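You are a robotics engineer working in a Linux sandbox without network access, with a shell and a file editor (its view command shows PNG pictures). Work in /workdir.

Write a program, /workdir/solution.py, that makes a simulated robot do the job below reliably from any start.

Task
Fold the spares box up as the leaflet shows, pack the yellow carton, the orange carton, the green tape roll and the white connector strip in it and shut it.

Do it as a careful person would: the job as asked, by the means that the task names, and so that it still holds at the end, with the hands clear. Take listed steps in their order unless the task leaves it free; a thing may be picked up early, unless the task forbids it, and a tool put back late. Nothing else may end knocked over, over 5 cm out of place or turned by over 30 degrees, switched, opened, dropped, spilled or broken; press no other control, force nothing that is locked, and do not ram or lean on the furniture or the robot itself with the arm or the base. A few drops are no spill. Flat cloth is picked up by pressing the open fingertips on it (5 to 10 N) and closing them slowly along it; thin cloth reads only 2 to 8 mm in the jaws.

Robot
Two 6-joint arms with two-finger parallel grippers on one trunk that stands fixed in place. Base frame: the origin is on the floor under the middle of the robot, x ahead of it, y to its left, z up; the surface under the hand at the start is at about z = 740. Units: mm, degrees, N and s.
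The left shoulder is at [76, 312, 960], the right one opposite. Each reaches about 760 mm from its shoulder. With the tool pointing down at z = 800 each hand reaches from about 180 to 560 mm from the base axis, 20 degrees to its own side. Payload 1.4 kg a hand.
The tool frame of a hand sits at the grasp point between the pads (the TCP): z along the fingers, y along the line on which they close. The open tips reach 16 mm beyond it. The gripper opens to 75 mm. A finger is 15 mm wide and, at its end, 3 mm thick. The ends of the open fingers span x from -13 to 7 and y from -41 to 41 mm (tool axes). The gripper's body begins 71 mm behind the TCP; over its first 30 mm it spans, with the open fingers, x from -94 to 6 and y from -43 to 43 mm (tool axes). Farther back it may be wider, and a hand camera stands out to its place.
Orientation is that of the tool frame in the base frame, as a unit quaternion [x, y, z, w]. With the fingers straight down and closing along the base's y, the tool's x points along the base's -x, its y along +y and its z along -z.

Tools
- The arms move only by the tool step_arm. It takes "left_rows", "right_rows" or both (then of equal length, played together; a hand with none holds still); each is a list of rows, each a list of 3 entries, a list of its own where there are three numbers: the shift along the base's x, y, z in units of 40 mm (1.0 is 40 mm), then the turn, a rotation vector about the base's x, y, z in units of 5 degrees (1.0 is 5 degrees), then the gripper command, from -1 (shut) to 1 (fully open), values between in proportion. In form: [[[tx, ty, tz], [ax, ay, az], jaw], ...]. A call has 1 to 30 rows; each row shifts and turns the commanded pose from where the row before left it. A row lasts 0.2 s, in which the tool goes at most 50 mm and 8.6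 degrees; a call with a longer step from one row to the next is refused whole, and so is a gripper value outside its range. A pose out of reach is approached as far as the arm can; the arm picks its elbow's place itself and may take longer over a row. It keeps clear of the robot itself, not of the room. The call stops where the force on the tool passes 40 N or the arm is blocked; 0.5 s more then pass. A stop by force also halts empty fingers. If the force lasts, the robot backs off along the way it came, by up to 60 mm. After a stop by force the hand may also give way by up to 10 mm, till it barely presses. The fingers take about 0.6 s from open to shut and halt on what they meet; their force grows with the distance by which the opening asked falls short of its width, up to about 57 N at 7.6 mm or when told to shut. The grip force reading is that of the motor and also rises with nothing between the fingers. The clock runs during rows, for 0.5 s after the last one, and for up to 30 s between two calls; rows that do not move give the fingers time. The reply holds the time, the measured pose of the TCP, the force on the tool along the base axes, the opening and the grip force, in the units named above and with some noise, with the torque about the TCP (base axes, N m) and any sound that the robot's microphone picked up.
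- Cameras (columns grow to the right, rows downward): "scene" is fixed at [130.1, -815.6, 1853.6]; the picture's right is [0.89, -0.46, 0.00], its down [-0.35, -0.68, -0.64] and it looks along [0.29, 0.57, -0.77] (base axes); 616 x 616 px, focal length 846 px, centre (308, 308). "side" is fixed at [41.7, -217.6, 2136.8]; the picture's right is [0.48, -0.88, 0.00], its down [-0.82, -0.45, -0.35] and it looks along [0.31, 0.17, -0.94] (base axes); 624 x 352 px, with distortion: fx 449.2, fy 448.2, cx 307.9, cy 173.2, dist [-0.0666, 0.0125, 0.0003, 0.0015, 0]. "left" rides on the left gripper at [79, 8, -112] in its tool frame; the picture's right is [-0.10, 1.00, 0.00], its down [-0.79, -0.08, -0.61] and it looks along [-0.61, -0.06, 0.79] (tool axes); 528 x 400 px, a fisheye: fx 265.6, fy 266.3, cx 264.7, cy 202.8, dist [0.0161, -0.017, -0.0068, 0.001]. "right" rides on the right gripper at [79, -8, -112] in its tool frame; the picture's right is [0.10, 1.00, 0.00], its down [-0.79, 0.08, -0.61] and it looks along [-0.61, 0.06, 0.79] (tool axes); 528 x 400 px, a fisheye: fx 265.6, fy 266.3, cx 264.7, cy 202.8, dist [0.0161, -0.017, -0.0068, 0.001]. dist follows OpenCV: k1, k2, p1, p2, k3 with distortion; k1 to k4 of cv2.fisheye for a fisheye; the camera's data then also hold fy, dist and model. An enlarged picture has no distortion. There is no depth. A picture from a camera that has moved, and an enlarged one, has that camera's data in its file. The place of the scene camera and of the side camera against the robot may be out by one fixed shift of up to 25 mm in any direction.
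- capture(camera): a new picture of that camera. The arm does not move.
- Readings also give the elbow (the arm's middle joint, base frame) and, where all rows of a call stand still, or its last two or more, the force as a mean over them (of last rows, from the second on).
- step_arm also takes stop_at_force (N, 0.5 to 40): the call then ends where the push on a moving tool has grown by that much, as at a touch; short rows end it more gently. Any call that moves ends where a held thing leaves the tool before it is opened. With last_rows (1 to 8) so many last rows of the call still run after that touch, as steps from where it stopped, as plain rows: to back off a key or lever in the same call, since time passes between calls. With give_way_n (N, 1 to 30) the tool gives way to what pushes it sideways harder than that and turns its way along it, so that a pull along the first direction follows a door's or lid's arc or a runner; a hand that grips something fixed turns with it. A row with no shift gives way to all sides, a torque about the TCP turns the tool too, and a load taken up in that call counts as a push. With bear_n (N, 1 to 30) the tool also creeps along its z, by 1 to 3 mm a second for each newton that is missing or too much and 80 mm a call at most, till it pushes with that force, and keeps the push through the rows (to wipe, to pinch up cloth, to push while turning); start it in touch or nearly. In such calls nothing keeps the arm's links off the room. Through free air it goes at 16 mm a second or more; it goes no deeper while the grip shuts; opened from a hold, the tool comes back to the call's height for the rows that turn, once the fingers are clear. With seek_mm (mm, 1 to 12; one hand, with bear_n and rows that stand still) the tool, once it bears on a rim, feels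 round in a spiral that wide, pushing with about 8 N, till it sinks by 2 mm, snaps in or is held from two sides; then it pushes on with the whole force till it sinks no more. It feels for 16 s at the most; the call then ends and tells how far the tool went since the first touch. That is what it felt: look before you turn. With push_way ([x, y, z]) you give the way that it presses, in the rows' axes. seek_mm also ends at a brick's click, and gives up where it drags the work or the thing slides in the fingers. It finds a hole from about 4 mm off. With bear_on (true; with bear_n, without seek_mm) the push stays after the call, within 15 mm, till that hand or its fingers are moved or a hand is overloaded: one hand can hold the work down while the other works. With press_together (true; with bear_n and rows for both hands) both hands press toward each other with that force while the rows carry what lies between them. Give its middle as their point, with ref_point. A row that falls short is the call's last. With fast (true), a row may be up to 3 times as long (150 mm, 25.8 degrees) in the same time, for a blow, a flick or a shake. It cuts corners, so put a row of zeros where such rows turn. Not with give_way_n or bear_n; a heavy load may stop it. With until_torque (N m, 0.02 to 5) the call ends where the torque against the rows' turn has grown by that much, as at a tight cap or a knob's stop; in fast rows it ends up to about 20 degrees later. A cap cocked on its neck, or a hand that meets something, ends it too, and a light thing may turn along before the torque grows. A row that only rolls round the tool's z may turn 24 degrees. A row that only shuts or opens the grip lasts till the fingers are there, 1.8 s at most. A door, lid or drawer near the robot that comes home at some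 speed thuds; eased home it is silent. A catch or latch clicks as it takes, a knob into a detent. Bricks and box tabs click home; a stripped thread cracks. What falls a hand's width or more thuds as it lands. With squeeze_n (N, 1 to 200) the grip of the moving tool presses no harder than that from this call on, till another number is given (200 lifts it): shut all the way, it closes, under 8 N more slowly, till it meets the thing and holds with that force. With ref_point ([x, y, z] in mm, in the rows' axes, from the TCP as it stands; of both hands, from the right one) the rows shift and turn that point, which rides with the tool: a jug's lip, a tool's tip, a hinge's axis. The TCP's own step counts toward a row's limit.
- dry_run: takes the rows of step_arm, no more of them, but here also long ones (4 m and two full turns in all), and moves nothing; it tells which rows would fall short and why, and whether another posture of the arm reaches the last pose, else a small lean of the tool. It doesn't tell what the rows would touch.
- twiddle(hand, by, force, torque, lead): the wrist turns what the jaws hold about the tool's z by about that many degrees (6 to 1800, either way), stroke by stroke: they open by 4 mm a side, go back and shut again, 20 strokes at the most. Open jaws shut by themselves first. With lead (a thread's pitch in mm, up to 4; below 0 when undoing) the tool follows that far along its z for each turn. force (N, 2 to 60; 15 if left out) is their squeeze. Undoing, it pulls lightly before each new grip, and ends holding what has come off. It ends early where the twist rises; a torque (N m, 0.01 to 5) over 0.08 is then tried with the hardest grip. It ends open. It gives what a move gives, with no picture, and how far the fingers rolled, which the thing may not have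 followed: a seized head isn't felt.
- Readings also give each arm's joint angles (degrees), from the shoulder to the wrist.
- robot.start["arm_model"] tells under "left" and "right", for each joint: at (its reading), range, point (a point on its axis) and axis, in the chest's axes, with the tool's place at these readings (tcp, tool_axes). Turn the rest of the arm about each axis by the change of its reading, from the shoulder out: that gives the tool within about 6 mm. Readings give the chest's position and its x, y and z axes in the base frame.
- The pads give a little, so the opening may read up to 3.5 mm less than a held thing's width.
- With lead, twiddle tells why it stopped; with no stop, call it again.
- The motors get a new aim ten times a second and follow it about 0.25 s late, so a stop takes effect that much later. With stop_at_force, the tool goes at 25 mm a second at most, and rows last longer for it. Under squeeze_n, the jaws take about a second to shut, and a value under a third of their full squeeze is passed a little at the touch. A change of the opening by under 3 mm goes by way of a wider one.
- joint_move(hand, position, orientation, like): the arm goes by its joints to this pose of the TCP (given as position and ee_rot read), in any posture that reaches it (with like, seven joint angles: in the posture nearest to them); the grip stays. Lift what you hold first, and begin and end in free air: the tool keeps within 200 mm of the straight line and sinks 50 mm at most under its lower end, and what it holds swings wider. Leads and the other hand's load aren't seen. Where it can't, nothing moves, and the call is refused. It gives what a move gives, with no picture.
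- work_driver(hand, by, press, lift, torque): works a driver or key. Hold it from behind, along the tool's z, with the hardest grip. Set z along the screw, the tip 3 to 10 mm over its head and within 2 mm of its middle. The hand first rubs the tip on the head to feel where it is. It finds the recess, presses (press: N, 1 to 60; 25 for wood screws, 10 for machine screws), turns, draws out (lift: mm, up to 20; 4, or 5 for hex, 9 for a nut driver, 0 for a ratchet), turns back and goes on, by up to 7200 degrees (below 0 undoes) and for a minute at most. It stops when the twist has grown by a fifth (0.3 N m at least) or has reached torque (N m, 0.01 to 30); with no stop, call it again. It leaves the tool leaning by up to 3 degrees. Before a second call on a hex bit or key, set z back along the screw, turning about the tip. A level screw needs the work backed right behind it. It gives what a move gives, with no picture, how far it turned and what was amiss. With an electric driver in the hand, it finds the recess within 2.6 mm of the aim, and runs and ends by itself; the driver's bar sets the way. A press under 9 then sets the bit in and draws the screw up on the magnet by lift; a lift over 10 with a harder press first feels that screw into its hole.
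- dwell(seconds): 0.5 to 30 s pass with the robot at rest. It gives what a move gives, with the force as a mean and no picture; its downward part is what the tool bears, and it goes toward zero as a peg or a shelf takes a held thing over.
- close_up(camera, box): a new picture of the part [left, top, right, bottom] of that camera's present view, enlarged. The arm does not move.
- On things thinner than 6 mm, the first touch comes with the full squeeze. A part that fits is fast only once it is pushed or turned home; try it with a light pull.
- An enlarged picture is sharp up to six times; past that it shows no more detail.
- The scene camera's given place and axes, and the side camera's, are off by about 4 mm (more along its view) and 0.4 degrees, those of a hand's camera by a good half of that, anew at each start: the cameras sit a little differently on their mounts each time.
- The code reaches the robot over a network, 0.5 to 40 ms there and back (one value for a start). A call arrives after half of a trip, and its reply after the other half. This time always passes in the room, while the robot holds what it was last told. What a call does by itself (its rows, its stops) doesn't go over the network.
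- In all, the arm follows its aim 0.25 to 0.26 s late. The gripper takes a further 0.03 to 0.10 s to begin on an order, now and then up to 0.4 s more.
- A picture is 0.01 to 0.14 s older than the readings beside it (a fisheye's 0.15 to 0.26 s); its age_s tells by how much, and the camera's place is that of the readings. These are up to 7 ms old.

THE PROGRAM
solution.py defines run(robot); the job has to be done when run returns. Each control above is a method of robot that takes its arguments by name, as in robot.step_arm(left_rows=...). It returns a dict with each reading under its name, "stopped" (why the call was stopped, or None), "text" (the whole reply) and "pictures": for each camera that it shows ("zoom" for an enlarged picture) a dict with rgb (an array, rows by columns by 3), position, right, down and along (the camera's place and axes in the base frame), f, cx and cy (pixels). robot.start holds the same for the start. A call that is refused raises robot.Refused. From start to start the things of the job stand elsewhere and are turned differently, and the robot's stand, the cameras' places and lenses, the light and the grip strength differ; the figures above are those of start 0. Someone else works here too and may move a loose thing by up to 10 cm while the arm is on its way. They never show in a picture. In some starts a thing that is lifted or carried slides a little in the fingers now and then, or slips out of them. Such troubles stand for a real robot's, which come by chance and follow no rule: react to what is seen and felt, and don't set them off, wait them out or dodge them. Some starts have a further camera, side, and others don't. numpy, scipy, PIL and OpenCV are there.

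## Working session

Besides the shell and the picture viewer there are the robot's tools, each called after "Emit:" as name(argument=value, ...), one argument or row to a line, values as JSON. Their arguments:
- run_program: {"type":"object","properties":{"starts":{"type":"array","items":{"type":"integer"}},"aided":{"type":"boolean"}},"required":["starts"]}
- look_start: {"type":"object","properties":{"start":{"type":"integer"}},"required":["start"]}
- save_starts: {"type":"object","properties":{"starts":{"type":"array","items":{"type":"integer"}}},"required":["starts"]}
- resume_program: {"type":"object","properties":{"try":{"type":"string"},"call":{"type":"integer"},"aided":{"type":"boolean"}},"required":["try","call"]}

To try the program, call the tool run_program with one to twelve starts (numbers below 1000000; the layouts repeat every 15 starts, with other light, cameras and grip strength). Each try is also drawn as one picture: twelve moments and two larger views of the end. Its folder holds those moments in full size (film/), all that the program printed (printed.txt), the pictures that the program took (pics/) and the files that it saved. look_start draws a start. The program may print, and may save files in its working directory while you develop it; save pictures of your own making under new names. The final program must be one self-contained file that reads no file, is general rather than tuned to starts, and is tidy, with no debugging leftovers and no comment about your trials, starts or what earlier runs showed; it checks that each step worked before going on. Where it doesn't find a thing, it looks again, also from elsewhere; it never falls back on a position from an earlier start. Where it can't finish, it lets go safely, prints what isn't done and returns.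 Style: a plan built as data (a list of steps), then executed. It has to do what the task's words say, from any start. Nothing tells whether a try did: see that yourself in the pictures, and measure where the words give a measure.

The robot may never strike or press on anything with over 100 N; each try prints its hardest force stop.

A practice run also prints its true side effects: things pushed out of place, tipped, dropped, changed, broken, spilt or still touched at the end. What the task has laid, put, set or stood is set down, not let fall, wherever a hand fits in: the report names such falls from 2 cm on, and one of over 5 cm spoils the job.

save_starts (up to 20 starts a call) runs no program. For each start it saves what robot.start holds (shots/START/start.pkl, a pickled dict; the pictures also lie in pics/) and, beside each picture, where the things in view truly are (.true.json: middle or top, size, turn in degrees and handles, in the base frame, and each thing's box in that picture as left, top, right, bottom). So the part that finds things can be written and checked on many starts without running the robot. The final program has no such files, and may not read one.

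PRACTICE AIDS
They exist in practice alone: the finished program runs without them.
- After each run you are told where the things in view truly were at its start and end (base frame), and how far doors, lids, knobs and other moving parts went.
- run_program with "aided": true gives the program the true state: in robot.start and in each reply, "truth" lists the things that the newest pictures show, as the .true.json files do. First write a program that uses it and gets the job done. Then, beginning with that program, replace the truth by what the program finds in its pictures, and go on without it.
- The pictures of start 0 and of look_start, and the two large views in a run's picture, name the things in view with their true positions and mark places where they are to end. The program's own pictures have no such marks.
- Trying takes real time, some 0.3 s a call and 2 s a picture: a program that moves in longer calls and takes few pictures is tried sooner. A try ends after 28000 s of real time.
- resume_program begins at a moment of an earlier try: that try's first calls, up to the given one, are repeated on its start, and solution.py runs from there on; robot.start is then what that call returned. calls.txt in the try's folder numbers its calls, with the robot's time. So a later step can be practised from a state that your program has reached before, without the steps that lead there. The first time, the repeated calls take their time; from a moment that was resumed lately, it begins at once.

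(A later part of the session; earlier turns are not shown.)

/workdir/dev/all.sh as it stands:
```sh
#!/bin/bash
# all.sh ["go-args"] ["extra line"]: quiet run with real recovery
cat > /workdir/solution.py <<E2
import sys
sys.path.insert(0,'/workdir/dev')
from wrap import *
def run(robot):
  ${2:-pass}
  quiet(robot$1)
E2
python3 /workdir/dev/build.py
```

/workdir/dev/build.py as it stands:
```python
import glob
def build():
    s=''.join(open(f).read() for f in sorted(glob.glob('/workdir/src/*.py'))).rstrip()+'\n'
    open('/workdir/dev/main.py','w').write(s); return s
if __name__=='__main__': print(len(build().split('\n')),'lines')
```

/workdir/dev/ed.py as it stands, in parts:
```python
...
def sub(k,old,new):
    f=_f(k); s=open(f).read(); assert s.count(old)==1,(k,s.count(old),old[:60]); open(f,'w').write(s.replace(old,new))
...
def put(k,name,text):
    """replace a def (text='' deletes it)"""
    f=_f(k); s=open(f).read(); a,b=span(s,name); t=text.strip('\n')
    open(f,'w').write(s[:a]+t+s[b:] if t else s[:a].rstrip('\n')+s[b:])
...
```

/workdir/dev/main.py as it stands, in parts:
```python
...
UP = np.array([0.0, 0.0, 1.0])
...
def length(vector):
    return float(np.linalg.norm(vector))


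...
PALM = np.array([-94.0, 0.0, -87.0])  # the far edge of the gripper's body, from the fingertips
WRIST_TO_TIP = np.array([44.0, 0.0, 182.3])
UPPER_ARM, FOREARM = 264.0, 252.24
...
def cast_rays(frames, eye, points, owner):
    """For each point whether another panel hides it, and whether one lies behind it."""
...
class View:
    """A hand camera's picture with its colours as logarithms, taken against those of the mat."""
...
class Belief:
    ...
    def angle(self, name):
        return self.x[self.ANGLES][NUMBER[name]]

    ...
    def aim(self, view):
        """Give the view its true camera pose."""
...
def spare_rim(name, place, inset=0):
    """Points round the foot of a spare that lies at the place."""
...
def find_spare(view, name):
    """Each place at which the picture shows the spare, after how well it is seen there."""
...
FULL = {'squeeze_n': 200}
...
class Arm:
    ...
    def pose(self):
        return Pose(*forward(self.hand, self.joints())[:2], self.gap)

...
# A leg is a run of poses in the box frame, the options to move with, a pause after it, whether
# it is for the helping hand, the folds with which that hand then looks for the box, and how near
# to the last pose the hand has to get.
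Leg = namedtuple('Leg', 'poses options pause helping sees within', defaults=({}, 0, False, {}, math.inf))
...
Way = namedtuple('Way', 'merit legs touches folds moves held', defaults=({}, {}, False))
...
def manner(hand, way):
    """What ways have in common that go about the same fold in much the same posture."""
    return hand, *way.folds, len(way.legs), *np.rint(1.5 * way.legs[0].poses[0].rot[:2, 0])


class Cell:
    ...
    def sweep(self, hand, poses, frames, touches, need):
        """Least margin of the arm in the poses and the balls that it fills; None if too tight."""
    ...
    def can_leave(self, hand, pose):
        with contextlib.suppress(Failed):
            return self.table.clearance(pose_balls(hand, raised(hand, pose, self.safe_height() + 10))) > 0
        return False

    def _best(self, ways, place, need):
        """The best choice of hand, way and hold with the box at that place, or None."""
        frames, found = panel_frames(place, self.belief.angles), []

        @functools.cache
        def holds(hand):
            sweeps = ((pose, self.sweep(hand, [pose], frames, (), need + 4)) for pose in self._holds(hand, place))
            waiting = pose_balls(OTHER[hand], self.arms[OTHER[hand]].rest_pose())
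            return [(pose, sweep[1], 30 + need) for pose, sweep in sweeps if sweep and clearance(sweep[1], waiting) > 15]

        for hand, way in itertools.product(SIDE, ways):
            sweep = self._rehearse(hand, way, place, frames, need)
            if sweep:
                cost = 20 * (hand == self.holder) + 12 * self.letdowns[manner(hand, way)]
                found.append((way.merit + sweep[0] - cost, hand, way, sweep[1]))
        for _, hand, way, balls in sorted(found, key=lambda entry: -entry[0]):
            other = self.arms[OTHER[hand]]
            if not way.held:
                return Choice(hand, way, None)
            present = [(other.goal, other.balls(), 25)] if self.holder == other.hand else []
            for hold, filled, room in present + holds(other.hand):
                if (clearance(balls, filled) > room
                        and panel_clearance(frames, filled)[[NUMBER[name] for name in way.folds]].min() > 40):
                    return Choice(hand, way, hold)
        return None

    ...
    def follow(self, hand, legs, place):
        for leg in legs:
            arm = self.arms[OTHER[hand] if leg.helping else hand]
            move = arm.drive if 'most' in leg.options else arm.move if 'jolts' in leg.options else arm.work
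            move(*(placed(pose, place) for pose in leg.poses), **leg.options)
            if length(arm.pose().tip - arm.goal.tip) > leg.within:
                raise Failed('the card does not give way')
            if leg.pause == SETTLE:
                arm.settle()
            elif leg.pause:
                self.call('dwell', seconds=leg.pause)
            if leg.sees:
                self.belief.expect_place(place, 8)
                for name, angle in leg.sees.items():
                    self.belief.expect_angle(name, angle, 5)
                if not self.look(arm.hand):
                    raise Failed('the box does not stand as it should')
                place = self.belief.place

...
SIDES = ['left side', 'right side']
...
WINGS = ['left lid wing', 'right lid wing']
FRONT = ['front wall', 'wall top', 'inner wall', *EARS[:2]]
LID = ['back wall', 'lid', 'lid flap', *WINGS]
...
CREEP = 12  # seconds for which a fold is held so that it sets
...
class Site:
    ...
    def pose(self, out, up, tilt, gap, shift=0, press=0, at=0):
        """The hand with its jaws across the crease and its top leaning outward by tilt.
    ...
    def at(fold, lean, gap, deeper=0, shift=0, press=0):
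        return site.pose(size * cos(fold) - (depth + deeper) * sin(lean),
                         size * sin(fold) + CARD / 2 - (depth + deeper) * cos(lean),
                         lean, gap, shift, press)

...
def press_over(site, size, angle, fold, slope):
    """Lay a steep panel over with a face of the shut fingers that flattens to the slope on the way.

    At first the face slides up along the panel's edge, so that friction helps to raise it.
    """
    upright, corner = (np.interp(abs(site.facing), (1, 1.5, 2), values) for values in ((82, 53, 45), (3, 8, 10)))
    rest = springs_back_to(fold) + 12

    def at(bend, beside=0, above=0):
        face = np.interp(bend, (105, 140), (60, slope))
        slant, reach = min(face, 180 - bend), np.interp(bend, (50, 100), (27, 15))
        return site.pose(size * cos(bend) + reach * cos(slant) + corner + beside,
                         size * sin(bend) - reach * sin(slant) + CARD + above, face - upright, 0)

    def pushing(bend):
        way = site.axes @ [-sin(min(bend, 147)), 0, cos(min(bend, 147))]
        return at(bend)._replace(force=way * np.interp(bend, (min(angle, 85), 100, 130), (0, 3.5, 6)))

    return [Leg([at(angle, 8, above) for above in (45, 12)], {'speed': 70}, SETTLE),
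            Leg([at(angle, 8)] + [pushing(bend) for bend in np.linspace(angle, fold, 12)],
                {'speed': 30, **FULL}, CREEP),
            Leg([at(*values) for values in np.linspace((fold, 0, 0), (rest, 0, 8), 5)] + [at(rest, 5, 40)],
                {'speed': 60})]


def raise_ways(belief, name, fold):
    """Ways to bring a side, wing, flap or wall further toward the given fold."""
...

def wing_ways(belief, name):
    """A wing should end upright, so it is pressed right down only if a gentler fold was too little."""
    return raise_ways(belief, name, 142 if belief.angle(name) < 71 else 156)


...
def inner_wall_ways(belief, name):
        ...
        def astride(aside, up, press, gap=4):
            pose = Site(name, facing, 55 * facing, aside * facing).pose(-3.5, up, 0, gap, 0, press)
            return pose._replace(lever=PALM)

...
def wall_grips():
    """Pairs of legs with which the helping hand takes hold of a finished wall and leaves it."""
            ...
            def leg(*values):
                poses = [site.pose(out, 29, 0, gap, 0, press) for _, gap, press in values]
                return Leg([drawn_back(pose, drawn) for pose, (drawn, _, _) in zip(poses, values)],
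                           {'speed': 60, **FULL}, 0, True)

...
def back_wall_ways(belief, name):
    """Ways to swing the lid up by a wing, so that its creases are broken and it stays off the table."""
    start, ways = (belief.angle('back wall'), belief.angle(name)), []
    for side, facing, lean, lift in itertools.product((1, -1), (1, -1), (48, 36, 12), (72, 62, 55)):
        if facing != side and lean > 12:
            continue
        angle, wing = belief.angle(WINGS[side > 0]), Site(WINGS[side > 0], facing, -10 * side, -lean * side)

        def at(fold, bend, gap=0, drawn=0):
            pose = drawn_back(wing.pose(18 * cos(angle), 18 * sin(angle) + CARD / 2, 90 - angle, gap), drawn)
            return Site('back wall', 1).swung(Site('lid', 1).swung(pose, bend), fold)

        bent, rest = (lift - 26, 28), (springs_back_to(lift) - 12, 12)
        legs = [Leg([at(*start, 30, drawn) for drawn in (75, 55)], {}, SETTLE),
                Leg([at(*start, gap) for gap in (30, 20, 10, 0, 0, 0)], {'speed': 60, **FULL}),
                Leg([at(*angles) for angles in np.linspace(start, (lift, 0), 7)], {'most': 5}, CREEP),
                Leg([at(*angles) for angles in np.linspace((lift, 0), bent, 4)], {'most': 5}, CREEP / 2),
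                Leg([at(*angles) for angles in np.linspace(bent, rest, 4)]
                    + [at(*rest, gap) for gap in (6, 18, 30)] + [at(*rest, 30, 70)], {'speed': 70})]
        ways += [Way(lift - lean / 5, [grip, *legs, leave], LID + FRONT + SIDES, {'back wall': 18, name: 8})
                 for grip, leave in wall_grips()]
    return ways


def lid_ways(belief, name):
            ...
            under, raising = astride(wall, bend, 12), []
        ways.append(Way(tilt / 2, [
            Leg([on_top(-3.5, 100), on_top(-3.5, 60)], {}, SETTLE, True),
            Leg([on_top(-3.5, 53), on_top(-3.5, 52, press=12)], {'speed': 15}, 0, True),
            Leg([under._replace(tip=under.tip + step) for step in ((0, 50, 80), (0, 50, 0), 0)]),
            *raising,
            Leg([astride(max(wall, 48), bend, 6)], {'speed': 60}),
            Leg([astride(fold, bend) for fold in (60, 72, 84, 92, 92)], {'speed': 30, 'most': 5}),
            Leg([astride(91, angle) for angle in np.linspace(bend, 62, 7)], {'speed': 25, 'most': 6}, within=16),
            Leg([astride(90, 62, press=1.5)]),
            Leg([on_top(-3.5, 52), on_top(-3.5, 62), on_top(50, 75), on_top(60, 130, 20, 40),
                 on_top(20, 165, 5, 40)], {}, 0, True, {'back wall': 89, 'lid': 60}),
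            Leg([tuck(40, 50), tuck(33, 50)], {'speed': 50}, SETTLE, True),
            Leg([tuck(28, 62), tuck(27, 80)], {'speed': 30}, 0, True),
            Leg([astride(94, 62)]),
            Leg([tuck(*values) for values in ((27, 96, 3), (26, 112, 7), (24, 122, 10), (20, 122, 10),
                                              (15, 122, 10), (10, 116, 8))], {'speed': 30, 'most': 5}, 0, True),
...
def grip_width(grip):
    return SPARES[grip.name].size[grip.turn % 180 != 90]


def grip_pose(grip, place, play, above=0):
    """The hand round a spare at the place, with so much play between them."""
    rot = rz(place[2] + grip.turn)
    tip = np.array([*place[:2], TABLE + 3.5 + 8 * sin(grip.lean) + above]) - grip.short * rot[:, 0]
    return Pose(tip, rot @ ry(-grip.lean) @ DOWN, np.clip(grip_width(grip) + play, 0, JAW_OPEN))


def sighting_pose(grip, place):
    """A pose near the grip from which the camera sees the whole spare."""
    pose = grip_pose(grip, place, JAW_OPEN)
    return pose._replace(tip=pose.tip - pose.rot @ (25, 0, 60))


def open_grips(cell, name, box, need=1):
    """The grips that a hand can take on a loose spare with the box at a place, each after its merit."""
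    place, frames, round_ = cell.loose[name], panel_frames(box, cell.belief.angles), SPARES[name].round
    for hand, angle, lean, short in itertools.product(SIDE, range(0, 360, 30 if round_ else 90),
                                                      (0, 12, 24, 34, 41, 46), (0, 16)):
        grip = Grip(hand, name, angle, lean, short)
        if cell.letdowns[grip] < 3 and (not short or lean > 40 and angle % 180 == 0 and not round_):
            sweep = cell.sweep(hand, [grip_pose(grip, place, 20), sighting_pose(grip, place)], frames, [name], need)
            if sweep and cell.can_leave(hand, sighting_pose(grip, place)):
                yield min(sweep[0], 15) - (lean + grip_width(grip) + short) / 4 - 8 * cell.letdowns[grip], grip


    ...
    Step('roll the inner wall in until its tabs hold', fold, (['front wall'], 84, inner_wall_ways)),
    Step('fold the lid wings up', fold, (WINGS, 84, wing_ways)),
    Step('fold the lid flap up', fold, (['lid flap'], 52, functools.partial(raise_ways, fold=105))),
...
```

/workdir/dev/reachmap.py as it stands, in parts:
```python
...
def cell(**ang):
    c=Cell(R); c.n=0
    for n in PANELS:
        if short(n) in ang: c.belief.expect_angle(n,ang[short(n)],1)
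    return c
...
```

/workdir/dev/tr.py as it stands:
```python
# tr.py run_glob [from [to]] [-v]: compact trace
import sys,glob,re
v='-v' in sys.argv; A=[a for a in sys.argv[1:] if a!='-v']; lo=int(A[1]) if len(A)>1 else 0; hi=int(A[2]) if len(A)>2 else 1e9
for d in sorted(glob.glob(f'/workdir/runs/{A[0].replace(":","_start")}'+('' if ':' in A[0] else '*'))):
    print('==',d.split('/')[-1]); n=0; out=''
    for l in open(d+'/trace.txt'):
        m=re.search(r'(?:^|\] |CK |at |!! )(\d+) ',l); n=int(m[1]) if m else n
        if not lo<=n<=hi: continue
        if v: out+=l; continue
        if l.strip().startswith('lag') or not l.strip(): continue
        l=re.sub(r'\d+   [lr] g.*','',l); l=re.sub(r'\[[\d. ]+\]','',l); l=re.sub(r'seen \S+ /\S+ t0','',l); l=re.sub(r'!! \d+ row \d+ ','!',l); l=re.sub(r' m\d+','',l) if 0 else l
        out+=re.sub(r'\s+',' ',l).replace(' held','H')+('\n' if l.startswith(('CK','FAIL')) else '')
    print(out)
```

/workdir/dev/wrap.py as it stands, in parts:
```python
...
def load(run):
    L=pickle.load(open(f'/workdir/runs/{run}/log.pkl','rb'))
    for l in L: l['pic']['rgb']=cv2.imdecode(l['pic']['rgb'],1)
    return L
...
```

```bash
cd /workdir/dev; export OMP_NUM_THREADS=1 OPENBLAS_NUM_THREADS=1; cat pics.py; python3 pics.py 3 420 116:34:723,739,748,761 116:41:102,106 && echo ok;  python3 tr.py 116:41 140 230 -v | cut -c1-200 | head -20
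```

```text
# pics.py cols size run:start:n,n ...
import sys,glob,cv2,numpy as np
cols,S=int(sys.argv[1]),int(sys.argv[2]); ims=[]
for a in sys.argv[3:]:
    r,s,ns=a.split(':')
    for n in ns.split(','):
        for f in glob.glob(f'/workdir/runs/{r}_start{s}/v{int(n):04d}_*.jpg'):
            i=cv2.resize(cv2.imread(f),(S,S*400//528),interpolation=cv2.INTER_AREA); i=(255*(i/255.)**.75).astype('u1'); cv2.putText(i,f'{s}:{n}',(3,14),0,.5,(0,255,255),1); ims.append(i)
ims+=[ims[0]*0]*(-len(ims)%cols); cv2.imwrite('/workdir/dev/a.png',np.vstack([np.hstack(ims[i:i+cols]) for i in range(0,len(ims),cols)]))
ok
== 116_start41
[r ls m360] 140   r g0/44N(2,1,3) ls10 | g0/44N(6,3,-14) ls10 | g40/0N(-1,-3,2) ls10
144 seen 473,-390,-14 /470,-388,-15 t0 ls=11/10 [198.5 258.3]
[r ls m361]    !! 151 row 13 (right): the held thing left the tool 
      lag r 2,8,-14,13,3,2 mm 15,-6,3 q -28,29,118,35,91,79 g0/0
154   r g2/58N(2,1,5) ls27 T4 | g0/44N(17,-6,-9) ls17 | g40/0N(13,-1,11) ls17
160 seen 511,-394,-5 /512,-389,-5 t0 ls=17/17 [152.5 164.9]
[r ls m298] 169   r g2/58N(8,-1,7) ls48 T3 | g2/58N(7,-3,0) ls93 | g40/0N(1,0,1) ls51
171 seen 515,-389,-4 /515,-386,-4 t0 ls=51/51 [211.5 233.9]
[r ls m412 held] 184   r g0/44N(25,-7,-2) ls128 | g0/44N(1,2,0) ls76
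186 seen 552,-382,2 /550,-378,3 t0 ls=76/76 [219.  302.6]

FAILED at 186 the left side does not stay folded
193 seen 547,-381,2 /548,-375,2 t0 ls=76/76 [213.5 256.1]
[r slide 486,-380,1 m20] 198   r g44/0N(1,-1,0) | g2/58N(0,1,-1) | g44/0N(-1,3,3)
200 seen 486,-374,4 /486,-370,4 t0 l=0/? [222.5 226.9]
[r ls m434 held] 212   r g0/39N(8,0,-1) ls136 | g0/39N(0,1,-1) ls81
214 seen 511,-364,9 /512,-361,9 t0 ls=81/81 [233. 236.]
CK 214 step 1
[r lbe m-15 held] 222   r g40/0N(-2,-2,-2) lbe-1 | g2/58N(-1,-1,-1) lbe75 | g2/58N(-3,1,-1) lbe152 | g40/0N(2,0,0) lbe91
```

```bash
cd /workdir/dev; cp -r ../src /tmp/src_bak7; cat ed.py | head -40; for r in 115_start1 115_start13 115_start6 115_start8 116_start30 116_start32 116_start33 116_start34 116_start39 116_start41; do grep -A4 'step 10' ../runs/$r/trace.txt | tr '\n' ' ' | awk -F'|' '{print $6 "|" $7 "|" $8 "|" $9}' | sed -E 's/g[0-9]+\/[0-9]+N//g; s/ lf[0-9]+//g' | cut -c1-200; done
```

```text
import re,glob
def _f(k): return glob.glob(f'/workdir/src/{k}*.py')[0] if k[0].isdigit() else f'/workdir/{k}'
def sub(k,old,new):
    f=_f(k); s=open(f).read(); assert s.count(old)==1,(k,s.count(old),old[:60]); open(f,'w').write(s.replace(old,new))
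def span(s,name):
    m=list(re.finditer(rf'^( *)(?:@\w+\n *)?(?:def|class) {name}\b',s,re.M)); assert len(m)==1,(name,len(m)); m=m[0]; ind=len(m[1])
    e=re.compile(rf'\n\n+(?= {{0,{ind}}}\S)|\s*\Z').search(s,m.end()); return m.start(),e.start()
def put(k,name,text):
    """replace a def (text='' deletes it)"""
    f=_f(k); s=open(f).read(); a,b=span(s,name); t=text.strip('\n')
    open(f,'w').write(s[:a]+t+s[b:] if t else s[:a].rstrip('\n')+s[b:])
def after(k,name,text):
    f=_f(k); s=open(f).read(); a,b=span(s,name); t=text.strip('\n')
    open(f,'w').write(s[:b]+('\n\n' if t[0]==' ' else '\n\n\n')+t+s[b:])
def show(k,*names):
    s=open(_f(k)).read()
    for n in names: a,b=span(s,n); print(s[a:b]+'\n')

def cut(f,a,b,new):
    import glob; p=glob.glob(f'/workdir/src/{f}*')[0]; s=open(p).read(); i=s.index(a); j=s.index(b,i) if b else len(s); open(p,'w').write(s[:i]+new+s[j:])
 (-1,2,-1)F0,-2,0 bw87 l41 | (2,-2,2)F0,-3,-1 bw90 l61 | (1,0,-1) bw90 l62 | (-4,4,1) bw90 l61 
 (0,3,2)F0,-2,1 bw90 l19 | (-2,-6,2)F0,-4,0 bw91 l60 | (-5,-1,1) bw90 l58 | (0,3,-1) bw90 l57 
 (1,0,1)F-1,-2,0 bw90 l26 | (1,-3,4)F0,-5,-1 bw91 l58 | (4,-3,3) bw90 l59 | (0,1,-3) bw90 l59 
 (-1,2,0)F0,-2,0 bw90 l24 | (2,-4,4)F0,-4,-1 bw91 l55 | (2,-2,1) bw91 l56 | (0,2,0) bw91 l56 
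 (-1,1,0)F1,-4,-1 bw90 l21 | (1,15,-3)F1,-6,-2 bw91 l40 | (-1,14,-6) bw91 l40  FAILED at 684 the box does not stand as it should |
|||
 (0,0,2)F0,-2,0 bw90 l21 | (1,-2,3) bw53 l13 | (1,1,1)F-1,-2,-1 bw90 l20 | (-3,-6,2)F-1,-6,-2 bw91 l61 
 (-1,-1,4)F0,-2,2 bw90 l19 | (2,-1,1) bw53 l13 | (0,2,1)F0,-2,1 bw90 l17 | (-2,-9,5)F0,-6,-1 bw91 l58 
 (1,-1,4)F1,-2,1 bw90 l21 | (2,-3,2)F0,-5,-1 bw91 l58 | (4,0,0) bw91 l59 | (3,2,-1) bw91 l58 
 (-1,2,1)F1,-2,-1 bw90 l21 | (3,-4,5)F1,-5,-1 bw91 l58 | (5,1,2) bw90 l57 | (2,2,2) bw90 l56 
```

```bash
cd /workdir/dev; export OMP_NUM_THREADS=1 OPENBLAS_NUM_THREADS=1; python3 - <<'EOF'
from ed import *
sub('70','''        return at(bend)._replace(force=way * np.interp(bend, (min(angle, 85), 100, 130), (0, 3.5, 6)))
''','''        return at(bend)._replace(force=way * np.interp(bend, (min(angle, 85), 100, 130), (0, 3.5, 5)))
''')
sub('70','''            Leg([at(angle, 8)] + [pushing(bend) for bend in np.linspace(angle, fold, 12)],
                {'speed': 30, **FULL}, CREEP),
''','''            Leg([at(angle, 8)] + [pushing(bend) for bend in np.linspace(angle, fold - 24, 10)],
                {'speed': 30, **FULL}),
            Leg([pushing(fold - short) for short in (22, 14, 7, 2, 0)], {'speed': 30, 'most': 3}, CREEP),
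''')
put('70','wing_ways','''def wing_ways(belief, name):
    """A wing should end leaning in a little, so it is pressed right down only if less was too little."""
    return raise_ways(belief, name, np.interp(belief.angle(name), (72, 76, 82, 90), (156, 168, 168, 162)))''')
sub('80',"(WINGS, 84, wing_ways)","(WINGS, 89, wing_ways)")
sub('70','''.pose(-3.5, up, 0, gap, 0, press)
            return pose._replace(lever=PALM)''','''.pose(-3, up, -press / 8, gap, 0, press)
            return pose._replace(lever=PALM)''')
sub('70',"angle, wing = belief.angle(WINGS[side > 0]), Site","angle, wing = belief.angle(WINGS[side > 0]) + 2, Site")
sub('70',"ways += [Way(lift - lean / 5, [grip, *legs, leave], LID + FRONT + SIDES, {'back wall': 18, name: 8})\n                 for grip, leave in wall_grips()]",
"ways += [Way(lift - lean / 5 + (angle - 95) / 2, [grip, *legs, leave], LID + FRONT + SIDES,\n                     {'back wall': 18, name: 8}) for grip, leave in wall_grips()]")
sub('70',"{'speed': 25, 'most': 6}, within=16)","{'speed': 25, 'most': 6}, within=8)")
sub('60',"if length(arm.pose().tip - arm.goal.tip) > leg.within:","if (arm.goal.tip - arm.pose().tip) @ arm.goal.force / max(length(arm.goal.force), 1) > leg.within:")
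sub('60',"""the box, and how near
# to the last pose the hand has to get.""","""the box, and by how much
# at most a pushing hand may fall short of the last pose.""")
sub('60',"cost = 20 * (hand == self.holder) + 12 * self.letdowns[manner(hand, way)]","cost = 20 * (hand == self.holder) + max(12, way.merit / 5) * self.letdowns[manner(hand, way)]")
sub('75',"""                yield min(sweep[0], 15) - (lean + grip_width(grip) + short) / 4 - 8 * cell.letdowns[grip], grip""",
"""                ease = np.interp(sweep[0], (1, 6, 15), (-20, 6, 15))
                yield ease - (lean + grip_width(grip) + short) / 4 - 8 * cell.letdowns[grip], grip""")
EOF
python3 build.py; python3 - <<'EOF'
from wrap import *
L=load('116_start34'); ims=[]
for l in L:
    if l['n'] in (723,739,748,761):
        v=View(l['pic'],l['hand'],l['motors'],l['way']); B=pickle.loads(l['belief']); B.aim(v)
        print(l['n'],[(round(q,1),p) for q,p in find_spare(v,'green tape roll')]); ims.append(cv2.resize(l['pic']['rgb'][...,::-1],(396,300)))
cv2.imwrite('a.png',np.hstack(ims))
EOF
cat mockall.sh
```

```text
2112 lines
723 [(np.float64(13.2), array([593.5, 184.4,  57.2])), (np.float64(13.0), array([594. , 184.1,  56.4])), (np.float64(15.6), array([594.3, 184.8,  56.6]))]
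739 []
761 []
#!/bin/bash
# mockall.sh "layouts A" "layouts B"
export OMP_NUM_THREADS=1 OPENBLAS_NUM_THREADS=1; cd /workdir/dev; python3 build.py
python3 mock.py $(for i in $1; do echo p$i; done) > /tmp/m1.txt 2>&1 & sleep 1; python3 mock.py $(for i in $2; do echo p$i; done) > /tmp/m2.txt 2>&1; wait
cat /tmp/m1.txt /tmp/m2.txt | sed -E 's/\[[lr] [a-z]+ m-?[0-9]+( held)?\] /./g; s/ -> box [-0-9,]+//g; s/ m[0-9]+\]/]/g; s/ [0-4]s\|/|/g; s/ pick//g; s/ s0\]/]/g' | cut -c1-700
```

View /workdir/dev/a.png

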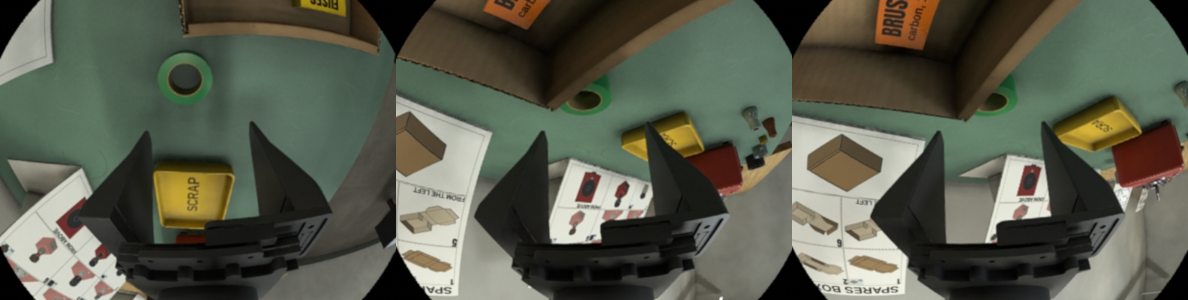

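```bash
cd /workdir/dev; export OMP_NUM_THREADS=1 OPENBLAS_NUM_THREADS=1; python3 - <<'EOF'
from ed import *
sub('75',"""            sweep = cell.sweep(hand, [grip_pose(grip, place, 20), sighting_pose(grip, place)], frames, [name], need)
            if sweep and cell.can_leave(hand, sighting_pose(grip, place)):
                ease = np.interp(sweep[0], (1, 6, 15), (-20, 6, 15))
""","""            entry = sighting_pose(grip, place)
            sweep = cell.sweep(hand, [grip_pose(grip, place, 20), entry], frames, [name], need)
            if sweep and cell.can_leave(hand, entry):
                hidden, _ = cast_rays(frames, entry.tip + entry.rot @ EYE, spare_rim(name, place) + 5 * UP, -1)
                ease = np.interp(sweep[0], (1, 6, 15), (-20, 6, 15)) - 80 * hidden.mean()
""")
sub('20',"WRIST_TO_TIP =","EYE = np.array([79.0, 0.0, -128.0])  # the hand's camera, from the fingertips\nWRIST_TO_TIP =")
EOF
grep -n "EYE" ../src/*.py | head; time ./mockall.sh "0 1 2 3 4 5 6 7" "8 9 10 11 12 13 14" | cut -c1-420
```

```text
../src/20_arm.py:11:EYE = np.array([79.0, 0.0, -128.0])  # the hand's camera, from the fingertips
../src/75_pack.py:38:                hidden, _ = cast_rays(frames, entry.tip + entry.rot @ EYE, spare_rim(name, place) + 5 * UP, -1)
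2115 lines
L0 483,-186,19 |0| ...[r slide 442,-186,27] ...|1| ....|2| ..|3| [r slide 422,-186,11] .|4| .|5| .|6| ...[r slide 422,-186,3] ...|7| ..|8| [l white t0 l24] [r yello t0 l34] [l orang t270 l34] [l green t120 l46] -> table 315,175,150 [r green t270 l24] |9| [r slide 382,-156,3] .|10| .|11| |12| END
L1 449,-326,18 |0| ......|1| ...[r slide 388,-296,2] .|2| .|3| .|4| .|5| .|6| .......|7| ..|8| [r white t0 l34] [r green t330 l24] [r orang t90 l34] [l yello t270 l46] -> table 280,70,0 [r yello t90 l0] |9| [r slide 368,-146,2] .|10 22s| [r slide 368,-146,10] .|11| |12| END
L2 474,-231,-4 |0| ...[r slide 454,-230,-3] ...|1| ....|2| .|3| .|4| .|5| .|6| [r slide 434,-230,4] ....[r slide 434,-260,12] ...|7| ..|8| [r green t0 l24] [l yello t90 l0] -> table 315,70,300 [r yello t180 l0] [l orang t0 l24] -> table 315,70,60 [r orang t0 l12] [l white t0 l46 s16] -> table 315,70,240 [r white t180 l12] |9| [r slide 374,-170,-11] .|10 18s| .|11| |12| END
L3 496,-94,149 |0| ...[r slide 456,-124,148] ...|1| .[r slide 456,-124,156] .[r slide 436,-124,164] .[r slide 396,-154,164] .|2| ..|3| [r slide 356,-64,180] .|4| [l slide 376,25,172] .|5| .|6| ...[r slide 376,25,188] ...|7| ..|8| [l white t180 l34] [l yello t0 l0] [l green t330 l0] [l orang t180 l12] |9| .|10| .|11| |12| END
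L4 506,-162,167 |0| ...[r slide 465,-162,167] ...|1| ..[r slide 405,-162,175] .[r slide 425,-192,183] [r slide 445,-222,207] .|2 8s| .|3| [l orang t180 l12] -> table 350,350,90 [r slide 425,-42,215] .|4 10s| [r slide 405,47,175] .|5| .|6| ...[r slide 405,47,191] ...|7| ..|8| [l yello t270 l12] [l orang t0 l0] [l green t180 l24] [l slide 405,47,183] [r white t0 l46 s16] -> table 385,210,30 [l white t0 l12] |9| .|10| .
L5 469,-289,-7 |0| ...[r slide 449,-289,-7] ...|1| ....|2| .|3| .|4| .|5| .|6| ...[r slide 449,-289,8] ...|7| ..|8| [r green t210 l0] [l yello t0 l0] -> table 350,70,0 [r yello t90 l12] [l white t0 l24] -> table 350,70,0 [r white t0 l12] [l orang t270 l34] -> table 350,70,0 [r orang t0 l12] |9| [r slide 369,-169,0] .|10 20s| .|11| |12| END
L6 518,-147,34 |0| ...[r slide 437,-207,18] ...|1| ....|2| .|3| [r slide 417,-207,10] .|4| .|5| .|6| [r slide 417,-177,10] ...[r slide 517,-147,18] ...|7| ..|8| [l green t150 l34] [l orang t180 l34] [l white t270 l24] -> table 385,210,0 [r white t90 l34] [r slide 497,-147,18] [l yello t180 l24] -> table 385,210,60 [r yello t0 l34] |9| [r slide 457,-87,10] .|10| [r slide 457,-87,2] .|11| |12| END
L7 490,-251,-21 |0| ......|1| ...[r slide 430,-251,-13] .|2| .|3| .|4| .|5| .|6| [r slide 430,-311,-13] ...[r slide 430,-311,2] ...|7| ..|8| [r green t0 l24] [l white t180 l34] -> table 385,35,60 [r white t0 l12] [l yello t180 l24] -> table 385,35,60 [r yello t90 l0] [l orang t0 l41] -> table 385,35,0 [r orang t0 l12] |9| [r slide 430,-101,2] .|10 11s| .|11| |12| END
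L8 457,-311,-15 |0| ......|1| ....|2| .|3| .|4| .|5| .|6| [r slide 437,-310,-6] ...[r slide 437,-310,1] ...|7| ..|8| [r yello t270 l0] [l white t0 l0] -> table 280,0,30 [r white t0 l0] [l orang t0 l46] -> table 280,0,240 [r orang t180 l12] [l green t150 l34] -> table 280,0,60 [r green t30 l0] |9| [r slide 337,-190,-6] .|10 35s| .|11| |12| END
L9 428,-272,-21 |0| ......|1| ...[r slide 367,-271,-28] .|2| .|3| [r slide 387,-271,-20] .|4| .|5| .|6| [r slide 367,-271,-28] ...[r slide 367,-331,-12] ...|7| ..|8| [r white t0 l24] [r green t30 l0] [r orang t270 l34] [l yello t0 l12] -> table 280,0,210 [r yello t270 l12] |9| [r slide 347,-181,-12] .|10 18s| .|11| |12| END
L10 406,-264,-1 |0| ......|1| ....|2| .|3| .|4| .|5| .|6| [r slide 405,-263,-9] ...[r slide 385,-293,-1] ...|7| ..|8| [r white t0 l24] [r yello t90 l34] [r green t0 l0] [r orang t270 l34] |9| [r slide 365,-173,-9] .|10 19s| .|11| |12| END
L11 436,-387,-20 |0| ......|1| ...[r slide 395,-387,-4] .|2| .|3| [r slide 375,-387,-12] .|4| .|5| .|6| ......|7| ..|8| [r yello t270 l12] [r orang t0 l12] [r green t210 l34] [l white t0 l41] -> table 315,0,240 [r white t180 l12] |9| [r slide 355,-177,-4] .|10 33s| .|11| |12| END
L12 471,-152,-15 |0| ...[r slide 410,-152,-15] ...|1| ....|2| .|3| .|4| .|5| .|6| ...[r slide 390,-152,-7] ...|7| ..|8| [l white t180 l24] [l yello t270 l12] [l green t120 l24] [l orang t180 l34] |9| .|10| .|11| |12| END
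L13 412,-58,-159 |0| ...[r slide 391,-58,-167] ...|1| ...[l slide 411,-58,-175] .|2| ..|3| [r slide 391,-58,-167] .|4| [r slide 391,1,-199] .|5| [l slide 371,1,-191] .|6| ...[r slide 391,1,-175] ...|7| ..|8| [l white t180 l34] [l yello t270 l0] [l green t90 l0] [l orang t0 l12] |9| .|10| .|11| |12| END
L14 443,-265,-14 |0| ......|1| ....|2| .|3| .|4| .|5| .|6| [r slide 422,-264,-6] ...[r slide 422,-264,9] ...|7| ..|8| [r yello t270 l24] [r green t210 l34] [l white t0 l12] -> table 350,105,0 [r white t0 l12] [l orang t180 l46 s16] -> table 350,105,60 [r orang t0 l12] |9| [r slide 402,-144,1] .|10 15s| .|11| |12| END
real	3m6.732s
user	5m50.638s
sys	0m0.927s
```

```bash
cd /workdir/dev; ./all.sh; df -h /workdir | tail -1; du -sh ../runs
```

```text
2115 lines
/dev/vda        252G  7.6G   74G  10% /
5.8G	../runs
```

Emit:
run_program(
  starts=[60,61,63,64,67,68,69,70,71,72,73,74],
  aided=true,
)

```text
start 60: the program ran to its end; ended at 2290 s after 1051 calls; force stops 1, the hardest at 40 N; side effects: none; picture: runs/118_start60/film.png
truly, at the start (base frame, mm): spares box middle [489.0, -187.0, 741.0], turned 19.0 degrees; yellow carton middle [335.0, 202.0, 749.0], turned -115.0 degrees; spares box inside top [488.0, -185.0, 743.0], turned 19.0 degrees; orange carton middle [475.0, 176.0, 749.0], turned -90.0 degrees; green tape roll middle [645.0, 43.0, 749.0], turned 128.0 degrees; white connector strip middle [571.0, 167.0, 748.0], turned -160.0 degrees; ring burr middle [355.0, 540.0, 752.0], turned -90.0 degrees; brass thumb nut middle [355.0, 465.0, 747.0], turned -90.0 degrees; coffee grinder middle [495.0, 465.0, 808.0], turned -90.0 degrees; rusty burr middle [355.0, 375.0, 755.0], turned -90.0 degrees; hopper lid middle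 [470.0, 625.0, 754.0], turned -90.0 degrees; spares box left back ear middle [350.0, -124.0, 741.0], turned to 0.0 degrees (shut 90.0, open 0.0); spares box left side middle [384.0, -223.0, 741.0], turned to 0.0 degrees (shut 90.0, open 0.0); new burr middle [400.0, 305.0, 755.0], turned -90.0 degrees; spares box left lid wing middle [325.0, -22.0, 741.0], turned to 0.0 degrees (shut 90.0, open 0.0); spares box back wall middle [454.0, -87.0, 741.0], turned to -0.0 degrees (shut 90.0, open 0.0)
truly, at the end (base frame, mm): spares box middle [369.0, -133.0, 741.0], turned 10.0 degrees; yellow carton middle [396.0, -160.0, 752.0], turned -168.0 degrees; spares box inside top [369.0, -132.0, 743.0], turned 10.0 degrees; orange carton middle [389.0, -106.0, 752.0], turned -169.0 degrees; green tape roll middle [336.0, -167.0, 752.0], turned -25.0 degrees; white connector strip middle [320.0, -113.0, 751.0], turned 102.0 degrees; rusty burr middle [355.0, 375.0, 755.0], turned -90.0 degrees; spares box wall top middle [383.0, -210.0, 790.0], turned to 89.8 degrees (shut 90.0, open 0.0); new burr middle [400.0, 305.0, 755.0], turned -90.0 degrees; spares box left front ear middle [326.0, -221.0, 766.0], turned to 89.6 degrees (shut 90.0, open 0.0); spares box front wall middle [384.0, -214.0, 766.0], turned to 89.4 degrees (shut 90.0, open 0.0); brass thumb nut middle [355.0, 465.0, 747.0], turned -90.0 degrees; spares box inner wall middle [382.0, -207.0, 766.0], turned to 89.3 degrees (shut 90.0, open 0.0); spares box lid flap middle [382.0, -202.0, 763.0], turned to 85.1 degrees (shut 90.0, open 0.0); spares box left side middle [284.0, -149.0, 766.0], turned to 89.6 degrees (shut 90.0, open 0.0); spares box left lid wing middle [291.0, -143.0, 768.0], turned to 102.2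 degrees (shut 90.0, open 0.0)
truly, parts that move: spares box left back ear turns from 90 (shut) to 0 (open) degrees: 0 at the start, -8.1 to 153.6 on the way, 89.4 at the end; spares box left side turns from 90 (shut) to 0 (open) degrees: 0 at the start, 0 to 140 on the way, 89.6 at the end; spares box left lid wing turns from 90 (shut) to 0 (open) degrees: 0 at the start, 0 to 172 on the way, 102.2 at the end; spares box back wall turns from 90 (shut) to 0 (open) degrees: -0 at the start, -1.6 to 91.3 on the way, 87.8 at the end; spares box left front ear turns from 90 (shut) to 0 (open) degrees: -0 at the start, -7.8 to 140.1 on the way, 89.6 at the end; spares box front wall turns from 90 (shut) to 0 (open) degrees: -0 at the start, -0.3 to 90.6 on the way, 89.4 at the end; spares box wall top turns from 90 (shut) to 0 (open) degrees: -0 at the start, -1.1 to 91.8 on the way, 89.8 at the end; spares box lid flap turns from 90 (shut) to 0 (open) degrees: 0 at the start, 0 to 105.8 on the way, 85.1 at the end
['CK 1051 step 12']
FAILED at 925 the spares do not stay in the hand

start 61: the program ran to its end; ended at 1772 s after 751 calls; force stops 1, the hardest at 40 N; side effects: none; picture: runs/118_start61/film.png
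truly, at the start (base frame, mm): spares box middle [448.0, -332.0, 741.0], turned 18.0 degrees; yellow carton middle [675.0, 52.0, 749.0], turned -114.0 degrees; spares box inside top [448.0, -330.0, 743.0], turned 18.0 degrees; orange carton middle [428.0, 148.0, 749.0], turned -177.0 degrees; green tape roll middle [299.0, 195.0, 749.0], turned 113.0 degrees; white connector strip middle [532.0, -15.0, 748.0], turned 72.0 degrees; coffee grinder middle [445.0, 415.0, 808.0], turned -90.0 degrees; ring burr middle [305.0, 490.0, 752.0], turned -90.0 degrees; spares box left back ear middle [311.0, -265.0, 741.0], turned to 0.0 degrees (shut 90.0, open 0.0); brass thumb nut middle [305.0, 415.0, 747.0], turned -90.0 degrees; spares box left lid wing middle [289.0, -163.0, 741.0], turned to 0.0 degrees (shut 90.0, open 0.0); spares box back wall middle [416.0, -231.0, 741.0], turned to -0.0 degrees (shut 90.0, open 0.0); hopper lid middle [420.0, 575.0, 754.0], turned -90.0 degrees; spares box lid middle [385.0, -135.0, 741.0], turned to 0.0 degrees (shut 90.0, open 0.0); spares box left side middle [343.0, -366.0, 741.0], turned to 0.0 degrees (shut 90.0, open 0.0); rusty burr middle [305.0, 325.0, 755.0], turned -90.0 degrees
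truly, at the end (base frame, mm): spares box middle [327.0, -180.0, 741.0], turned 2.0 degrees; yellow carton middle [373.0, -220.0, 752.0], turned -177.0 degrees; spares box inside top [327.0, -179.0, 743.0], turned 2.0 degrees; orange carton middle [290.0, -210.0, 752.0], turned 3.0 degrees; green tape roll middle [292.0, -138.0, 752.0], turned 134.0 degrees; white connector strip middle [363.0, -132.0, 751.0], turned 3.0 degrees; spares box wall top middle [331.0, -259.0, 790.0], turned to 90.0 degrees (shut 90.0, open 0.0); rusty burr middle [305.0, 325.0, 755.0], turned -90.0 degrees; spares box left front ear middle [273.0, -261.0, 766.0], turned to 89.6 degrees (shut 90.0, open 0.0); spares box front wall middle [331.0, -262.0, 766.0], turned to 89.4 degrees (shut 90.0, open 0.0); spares box inner wall middle [330.0, -255.0, 766.0], turned to 89.2 degrees (shut 90.0, open 0.0); spares box lid flap middle [330.0, -250.0, 767.0], turned to 86.1 degrees (shut 90.0, open 0.0); brass thumb nut middle [305.0, 415.0, 747.0], turned -90.0 degrees; new burr middle [350.0, 255.0, 755.0], turned -90.0 degrees; spares box right front ear middle [388.0, -256.0, 766.0], turned to 89.6 degrees (shut 90.0, open 0.0); coffee grinder middle [445.0, 415.0, 808.0], turned -90.0 degrees
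truly, parts that move: spares box left back ear turns from 90 (shut) to 0 (open) degrees: 0 at the start, -7.9 to 152.9 on the way, 89.4 at the end; spares box left lid wing turns from 90 (shut) to 0 (open) degrees: 0 at the start, -0.2 to 165.1 on the way, 97.8 at the end; spares box back wall turns from 90 (shut) to 0 (open) degrees: -0 at the start, -2.9 to 90.9 on the way, 87.5 at the end; spares box lid turns from 90 (shut) to 0 (open) degrees: 0 at the start, -0.2 to 93.6 on the way, 93.6 at the end; spares box left side turns from 90 (shut) to 0 (open) degrees: 0 at the start, 0 to 139.8 on the way, 89.4 at the end; spares box left front ear turns from 90 (shut) to 0 (open) degrees: -0 at the start, -7.6 to 139.8 on the way, 89.6 at the end; spares box front wall turns from 90 (shut) to 0 (open) degrees: -0 at the start, -0.2 to 90.6 on the way, 89.4 at the end; spares box lid flap turns from 90 (shut) to 0 (open) degrees: 0 at the start, -0.1 to 123.9 on the way, 86.1 at the end
['CK 751 step 12']

start 63: the program ran to its end; ended at 1752 s after 745 calls; force stops 0; side effects: none; picture: runs/118_start63/film.png
truly, at the start (base frame, mm): spares box middle [499.0, -97.0, 741.0], turned 148.0 degrees; yellow carton middle [413.0, 240.0, 749.0], turned 50.0 degrees; spares box inside top [499.0, -98.0, 743.0], turned 148.0 degrees; orange carton middle [531.0, 209.0, 749.0], turned 5.0 degrees; green tape roll middle [404.0, 168.0, 749.0], turned -93.0 degrees; white connector strip middle [597.0, 140.0, 748.0], turned 124.0 degrees; spares box right back ear middle [350.0, -128.0, 741.0], turned to 0.0 degrees (shut 90.0, open 0.0); rusty burr middle [355.0, 475.0, 755.0], turned -90.0 degrees; spares box right side middle [405.0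, -39.0, 741.0], turned to 0.0 degrees (shut 90.0, open 0.0); brass thumb nut middle [355.0, 565.0, 747.0], turned -90.0 degrees; spares box right lid wing middle [304.0, -222.0, 741.0], turned to 0.0 degrees (shut 90.0, open 0.0); new burr middle [400.0, 405.0, 755.0], turned -90.0 degrees; ring burr middle [355.0, 640.0, 752.0], turned -90.0 degrees; spares box back wall middle [444.0, -187.0, 741.0], turned to -0.0 degrees (shut 90.0, open 0.0); spares box right front ear middle [462.0, 53.0, 741.0], turned to -0.0 degrees (shut 90.0, open 0.0); coffee grinder middle [495.0, 565.0, 808.0], turned -90.0 degrees
truly, at the end (base frame, mm): spares box middle [416.0, 23.0, 741.0], turned -177.0 degrees; yellow carton middle [377.0, 51.0, 752.0], turned -86.0 degrees; orange carton middle [449.0, 58.0, 752.0], turned 5.0 degrees; green tape roll middle [377.0, -21.0, 752.0], turned -132.0 degrees; white connector strip middle [456.0, -21.0, 751.0], turned -178.0 degrees; new burr middle [400.0, 405.0, 755.0], turned -90.0 degrees; rusty burr middle [355.0, 475.0, 755.0], turned -90.0 degrees; spares box wall top middle [412.0, 101.0, 789.0], turned to 93.0 degrees (shut 90.0, open 0.0); brass thumb nut middle [355.0, 565.0, 747.0], turned -90.0 degrees; spares box front wall middle [412.0, 104.0, 766.0], turned to 89.4 degrees (shut 90.0, open 0.0); scrap tray middle [540.0, 400.0, 751.0], turned -90.0 degrees; spares box inner wall middle [412.0, 97.0, 766.0], turned to 86.1 degrees (shut 90.0, open 0.0); spares box lid flap middle [412.0, 93.0, 763.0], turned to 84.8 degrees (shut 90.0, open 0.0); coffee grinder middle [495.0, 565.0, 808.0], turned -90.0 degrees; spares box left front ear middle [469.0, 104.0, 766.0], turned to 89.6 degrees (shut 90.0, open 0.0);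 spares box right back ear middle [361.0, -59.0, 765.0], turned to 89.5 degrees (shut 90.0, open 0.0)
truly, parts that move: spares box right back ear turns from 90 (shut) to 0 (open) degrees: 0 at the start, -6.9 to 151.7 on the way, 89.5 at the end; spares box right side turns from 90 (shut) to 0 (open) degrees: 0 at the start, 0 to 139.4 on the way, 91.3 at the end; spares box right lid wing turns from 90 (shut) to 0 (open) degrees: 0 at the start, -0.2 to 172 on the way, 102.8 at the end; spares box back wall turns from 90 (shut) to 0 (open) degrees: -0 at the start, -1.2 to 91.1 on the way, 87.6 at the end; spares box right front ear turns from 90 (shut) to 0 (open) degrees: -0 at the start, -6.7 to 139.8 on the way, 89.6 at the end; spares box lid flap turns from 90 (shut) to 0 (open) degrees: 0 at the start, 0 to 114.3 on the way, 84.8 at the end; spares box lid turns from 90 (shut) to 0 (open) degrees: 0 at the start, -0.2 to 94.9 on the way, 94.9 at the end; spares box left lid wing turns from 90 (shut) to 0 (open) degrees: 0 at the start, -0.2 to 169.1 on the way, 100.7 at the end
['CK 745 step 12']

start 64: the program ran to its end; ended at 2937 s after 1395 calls; force stops 0; side effects: none; picture: runs/118_start64/film.png
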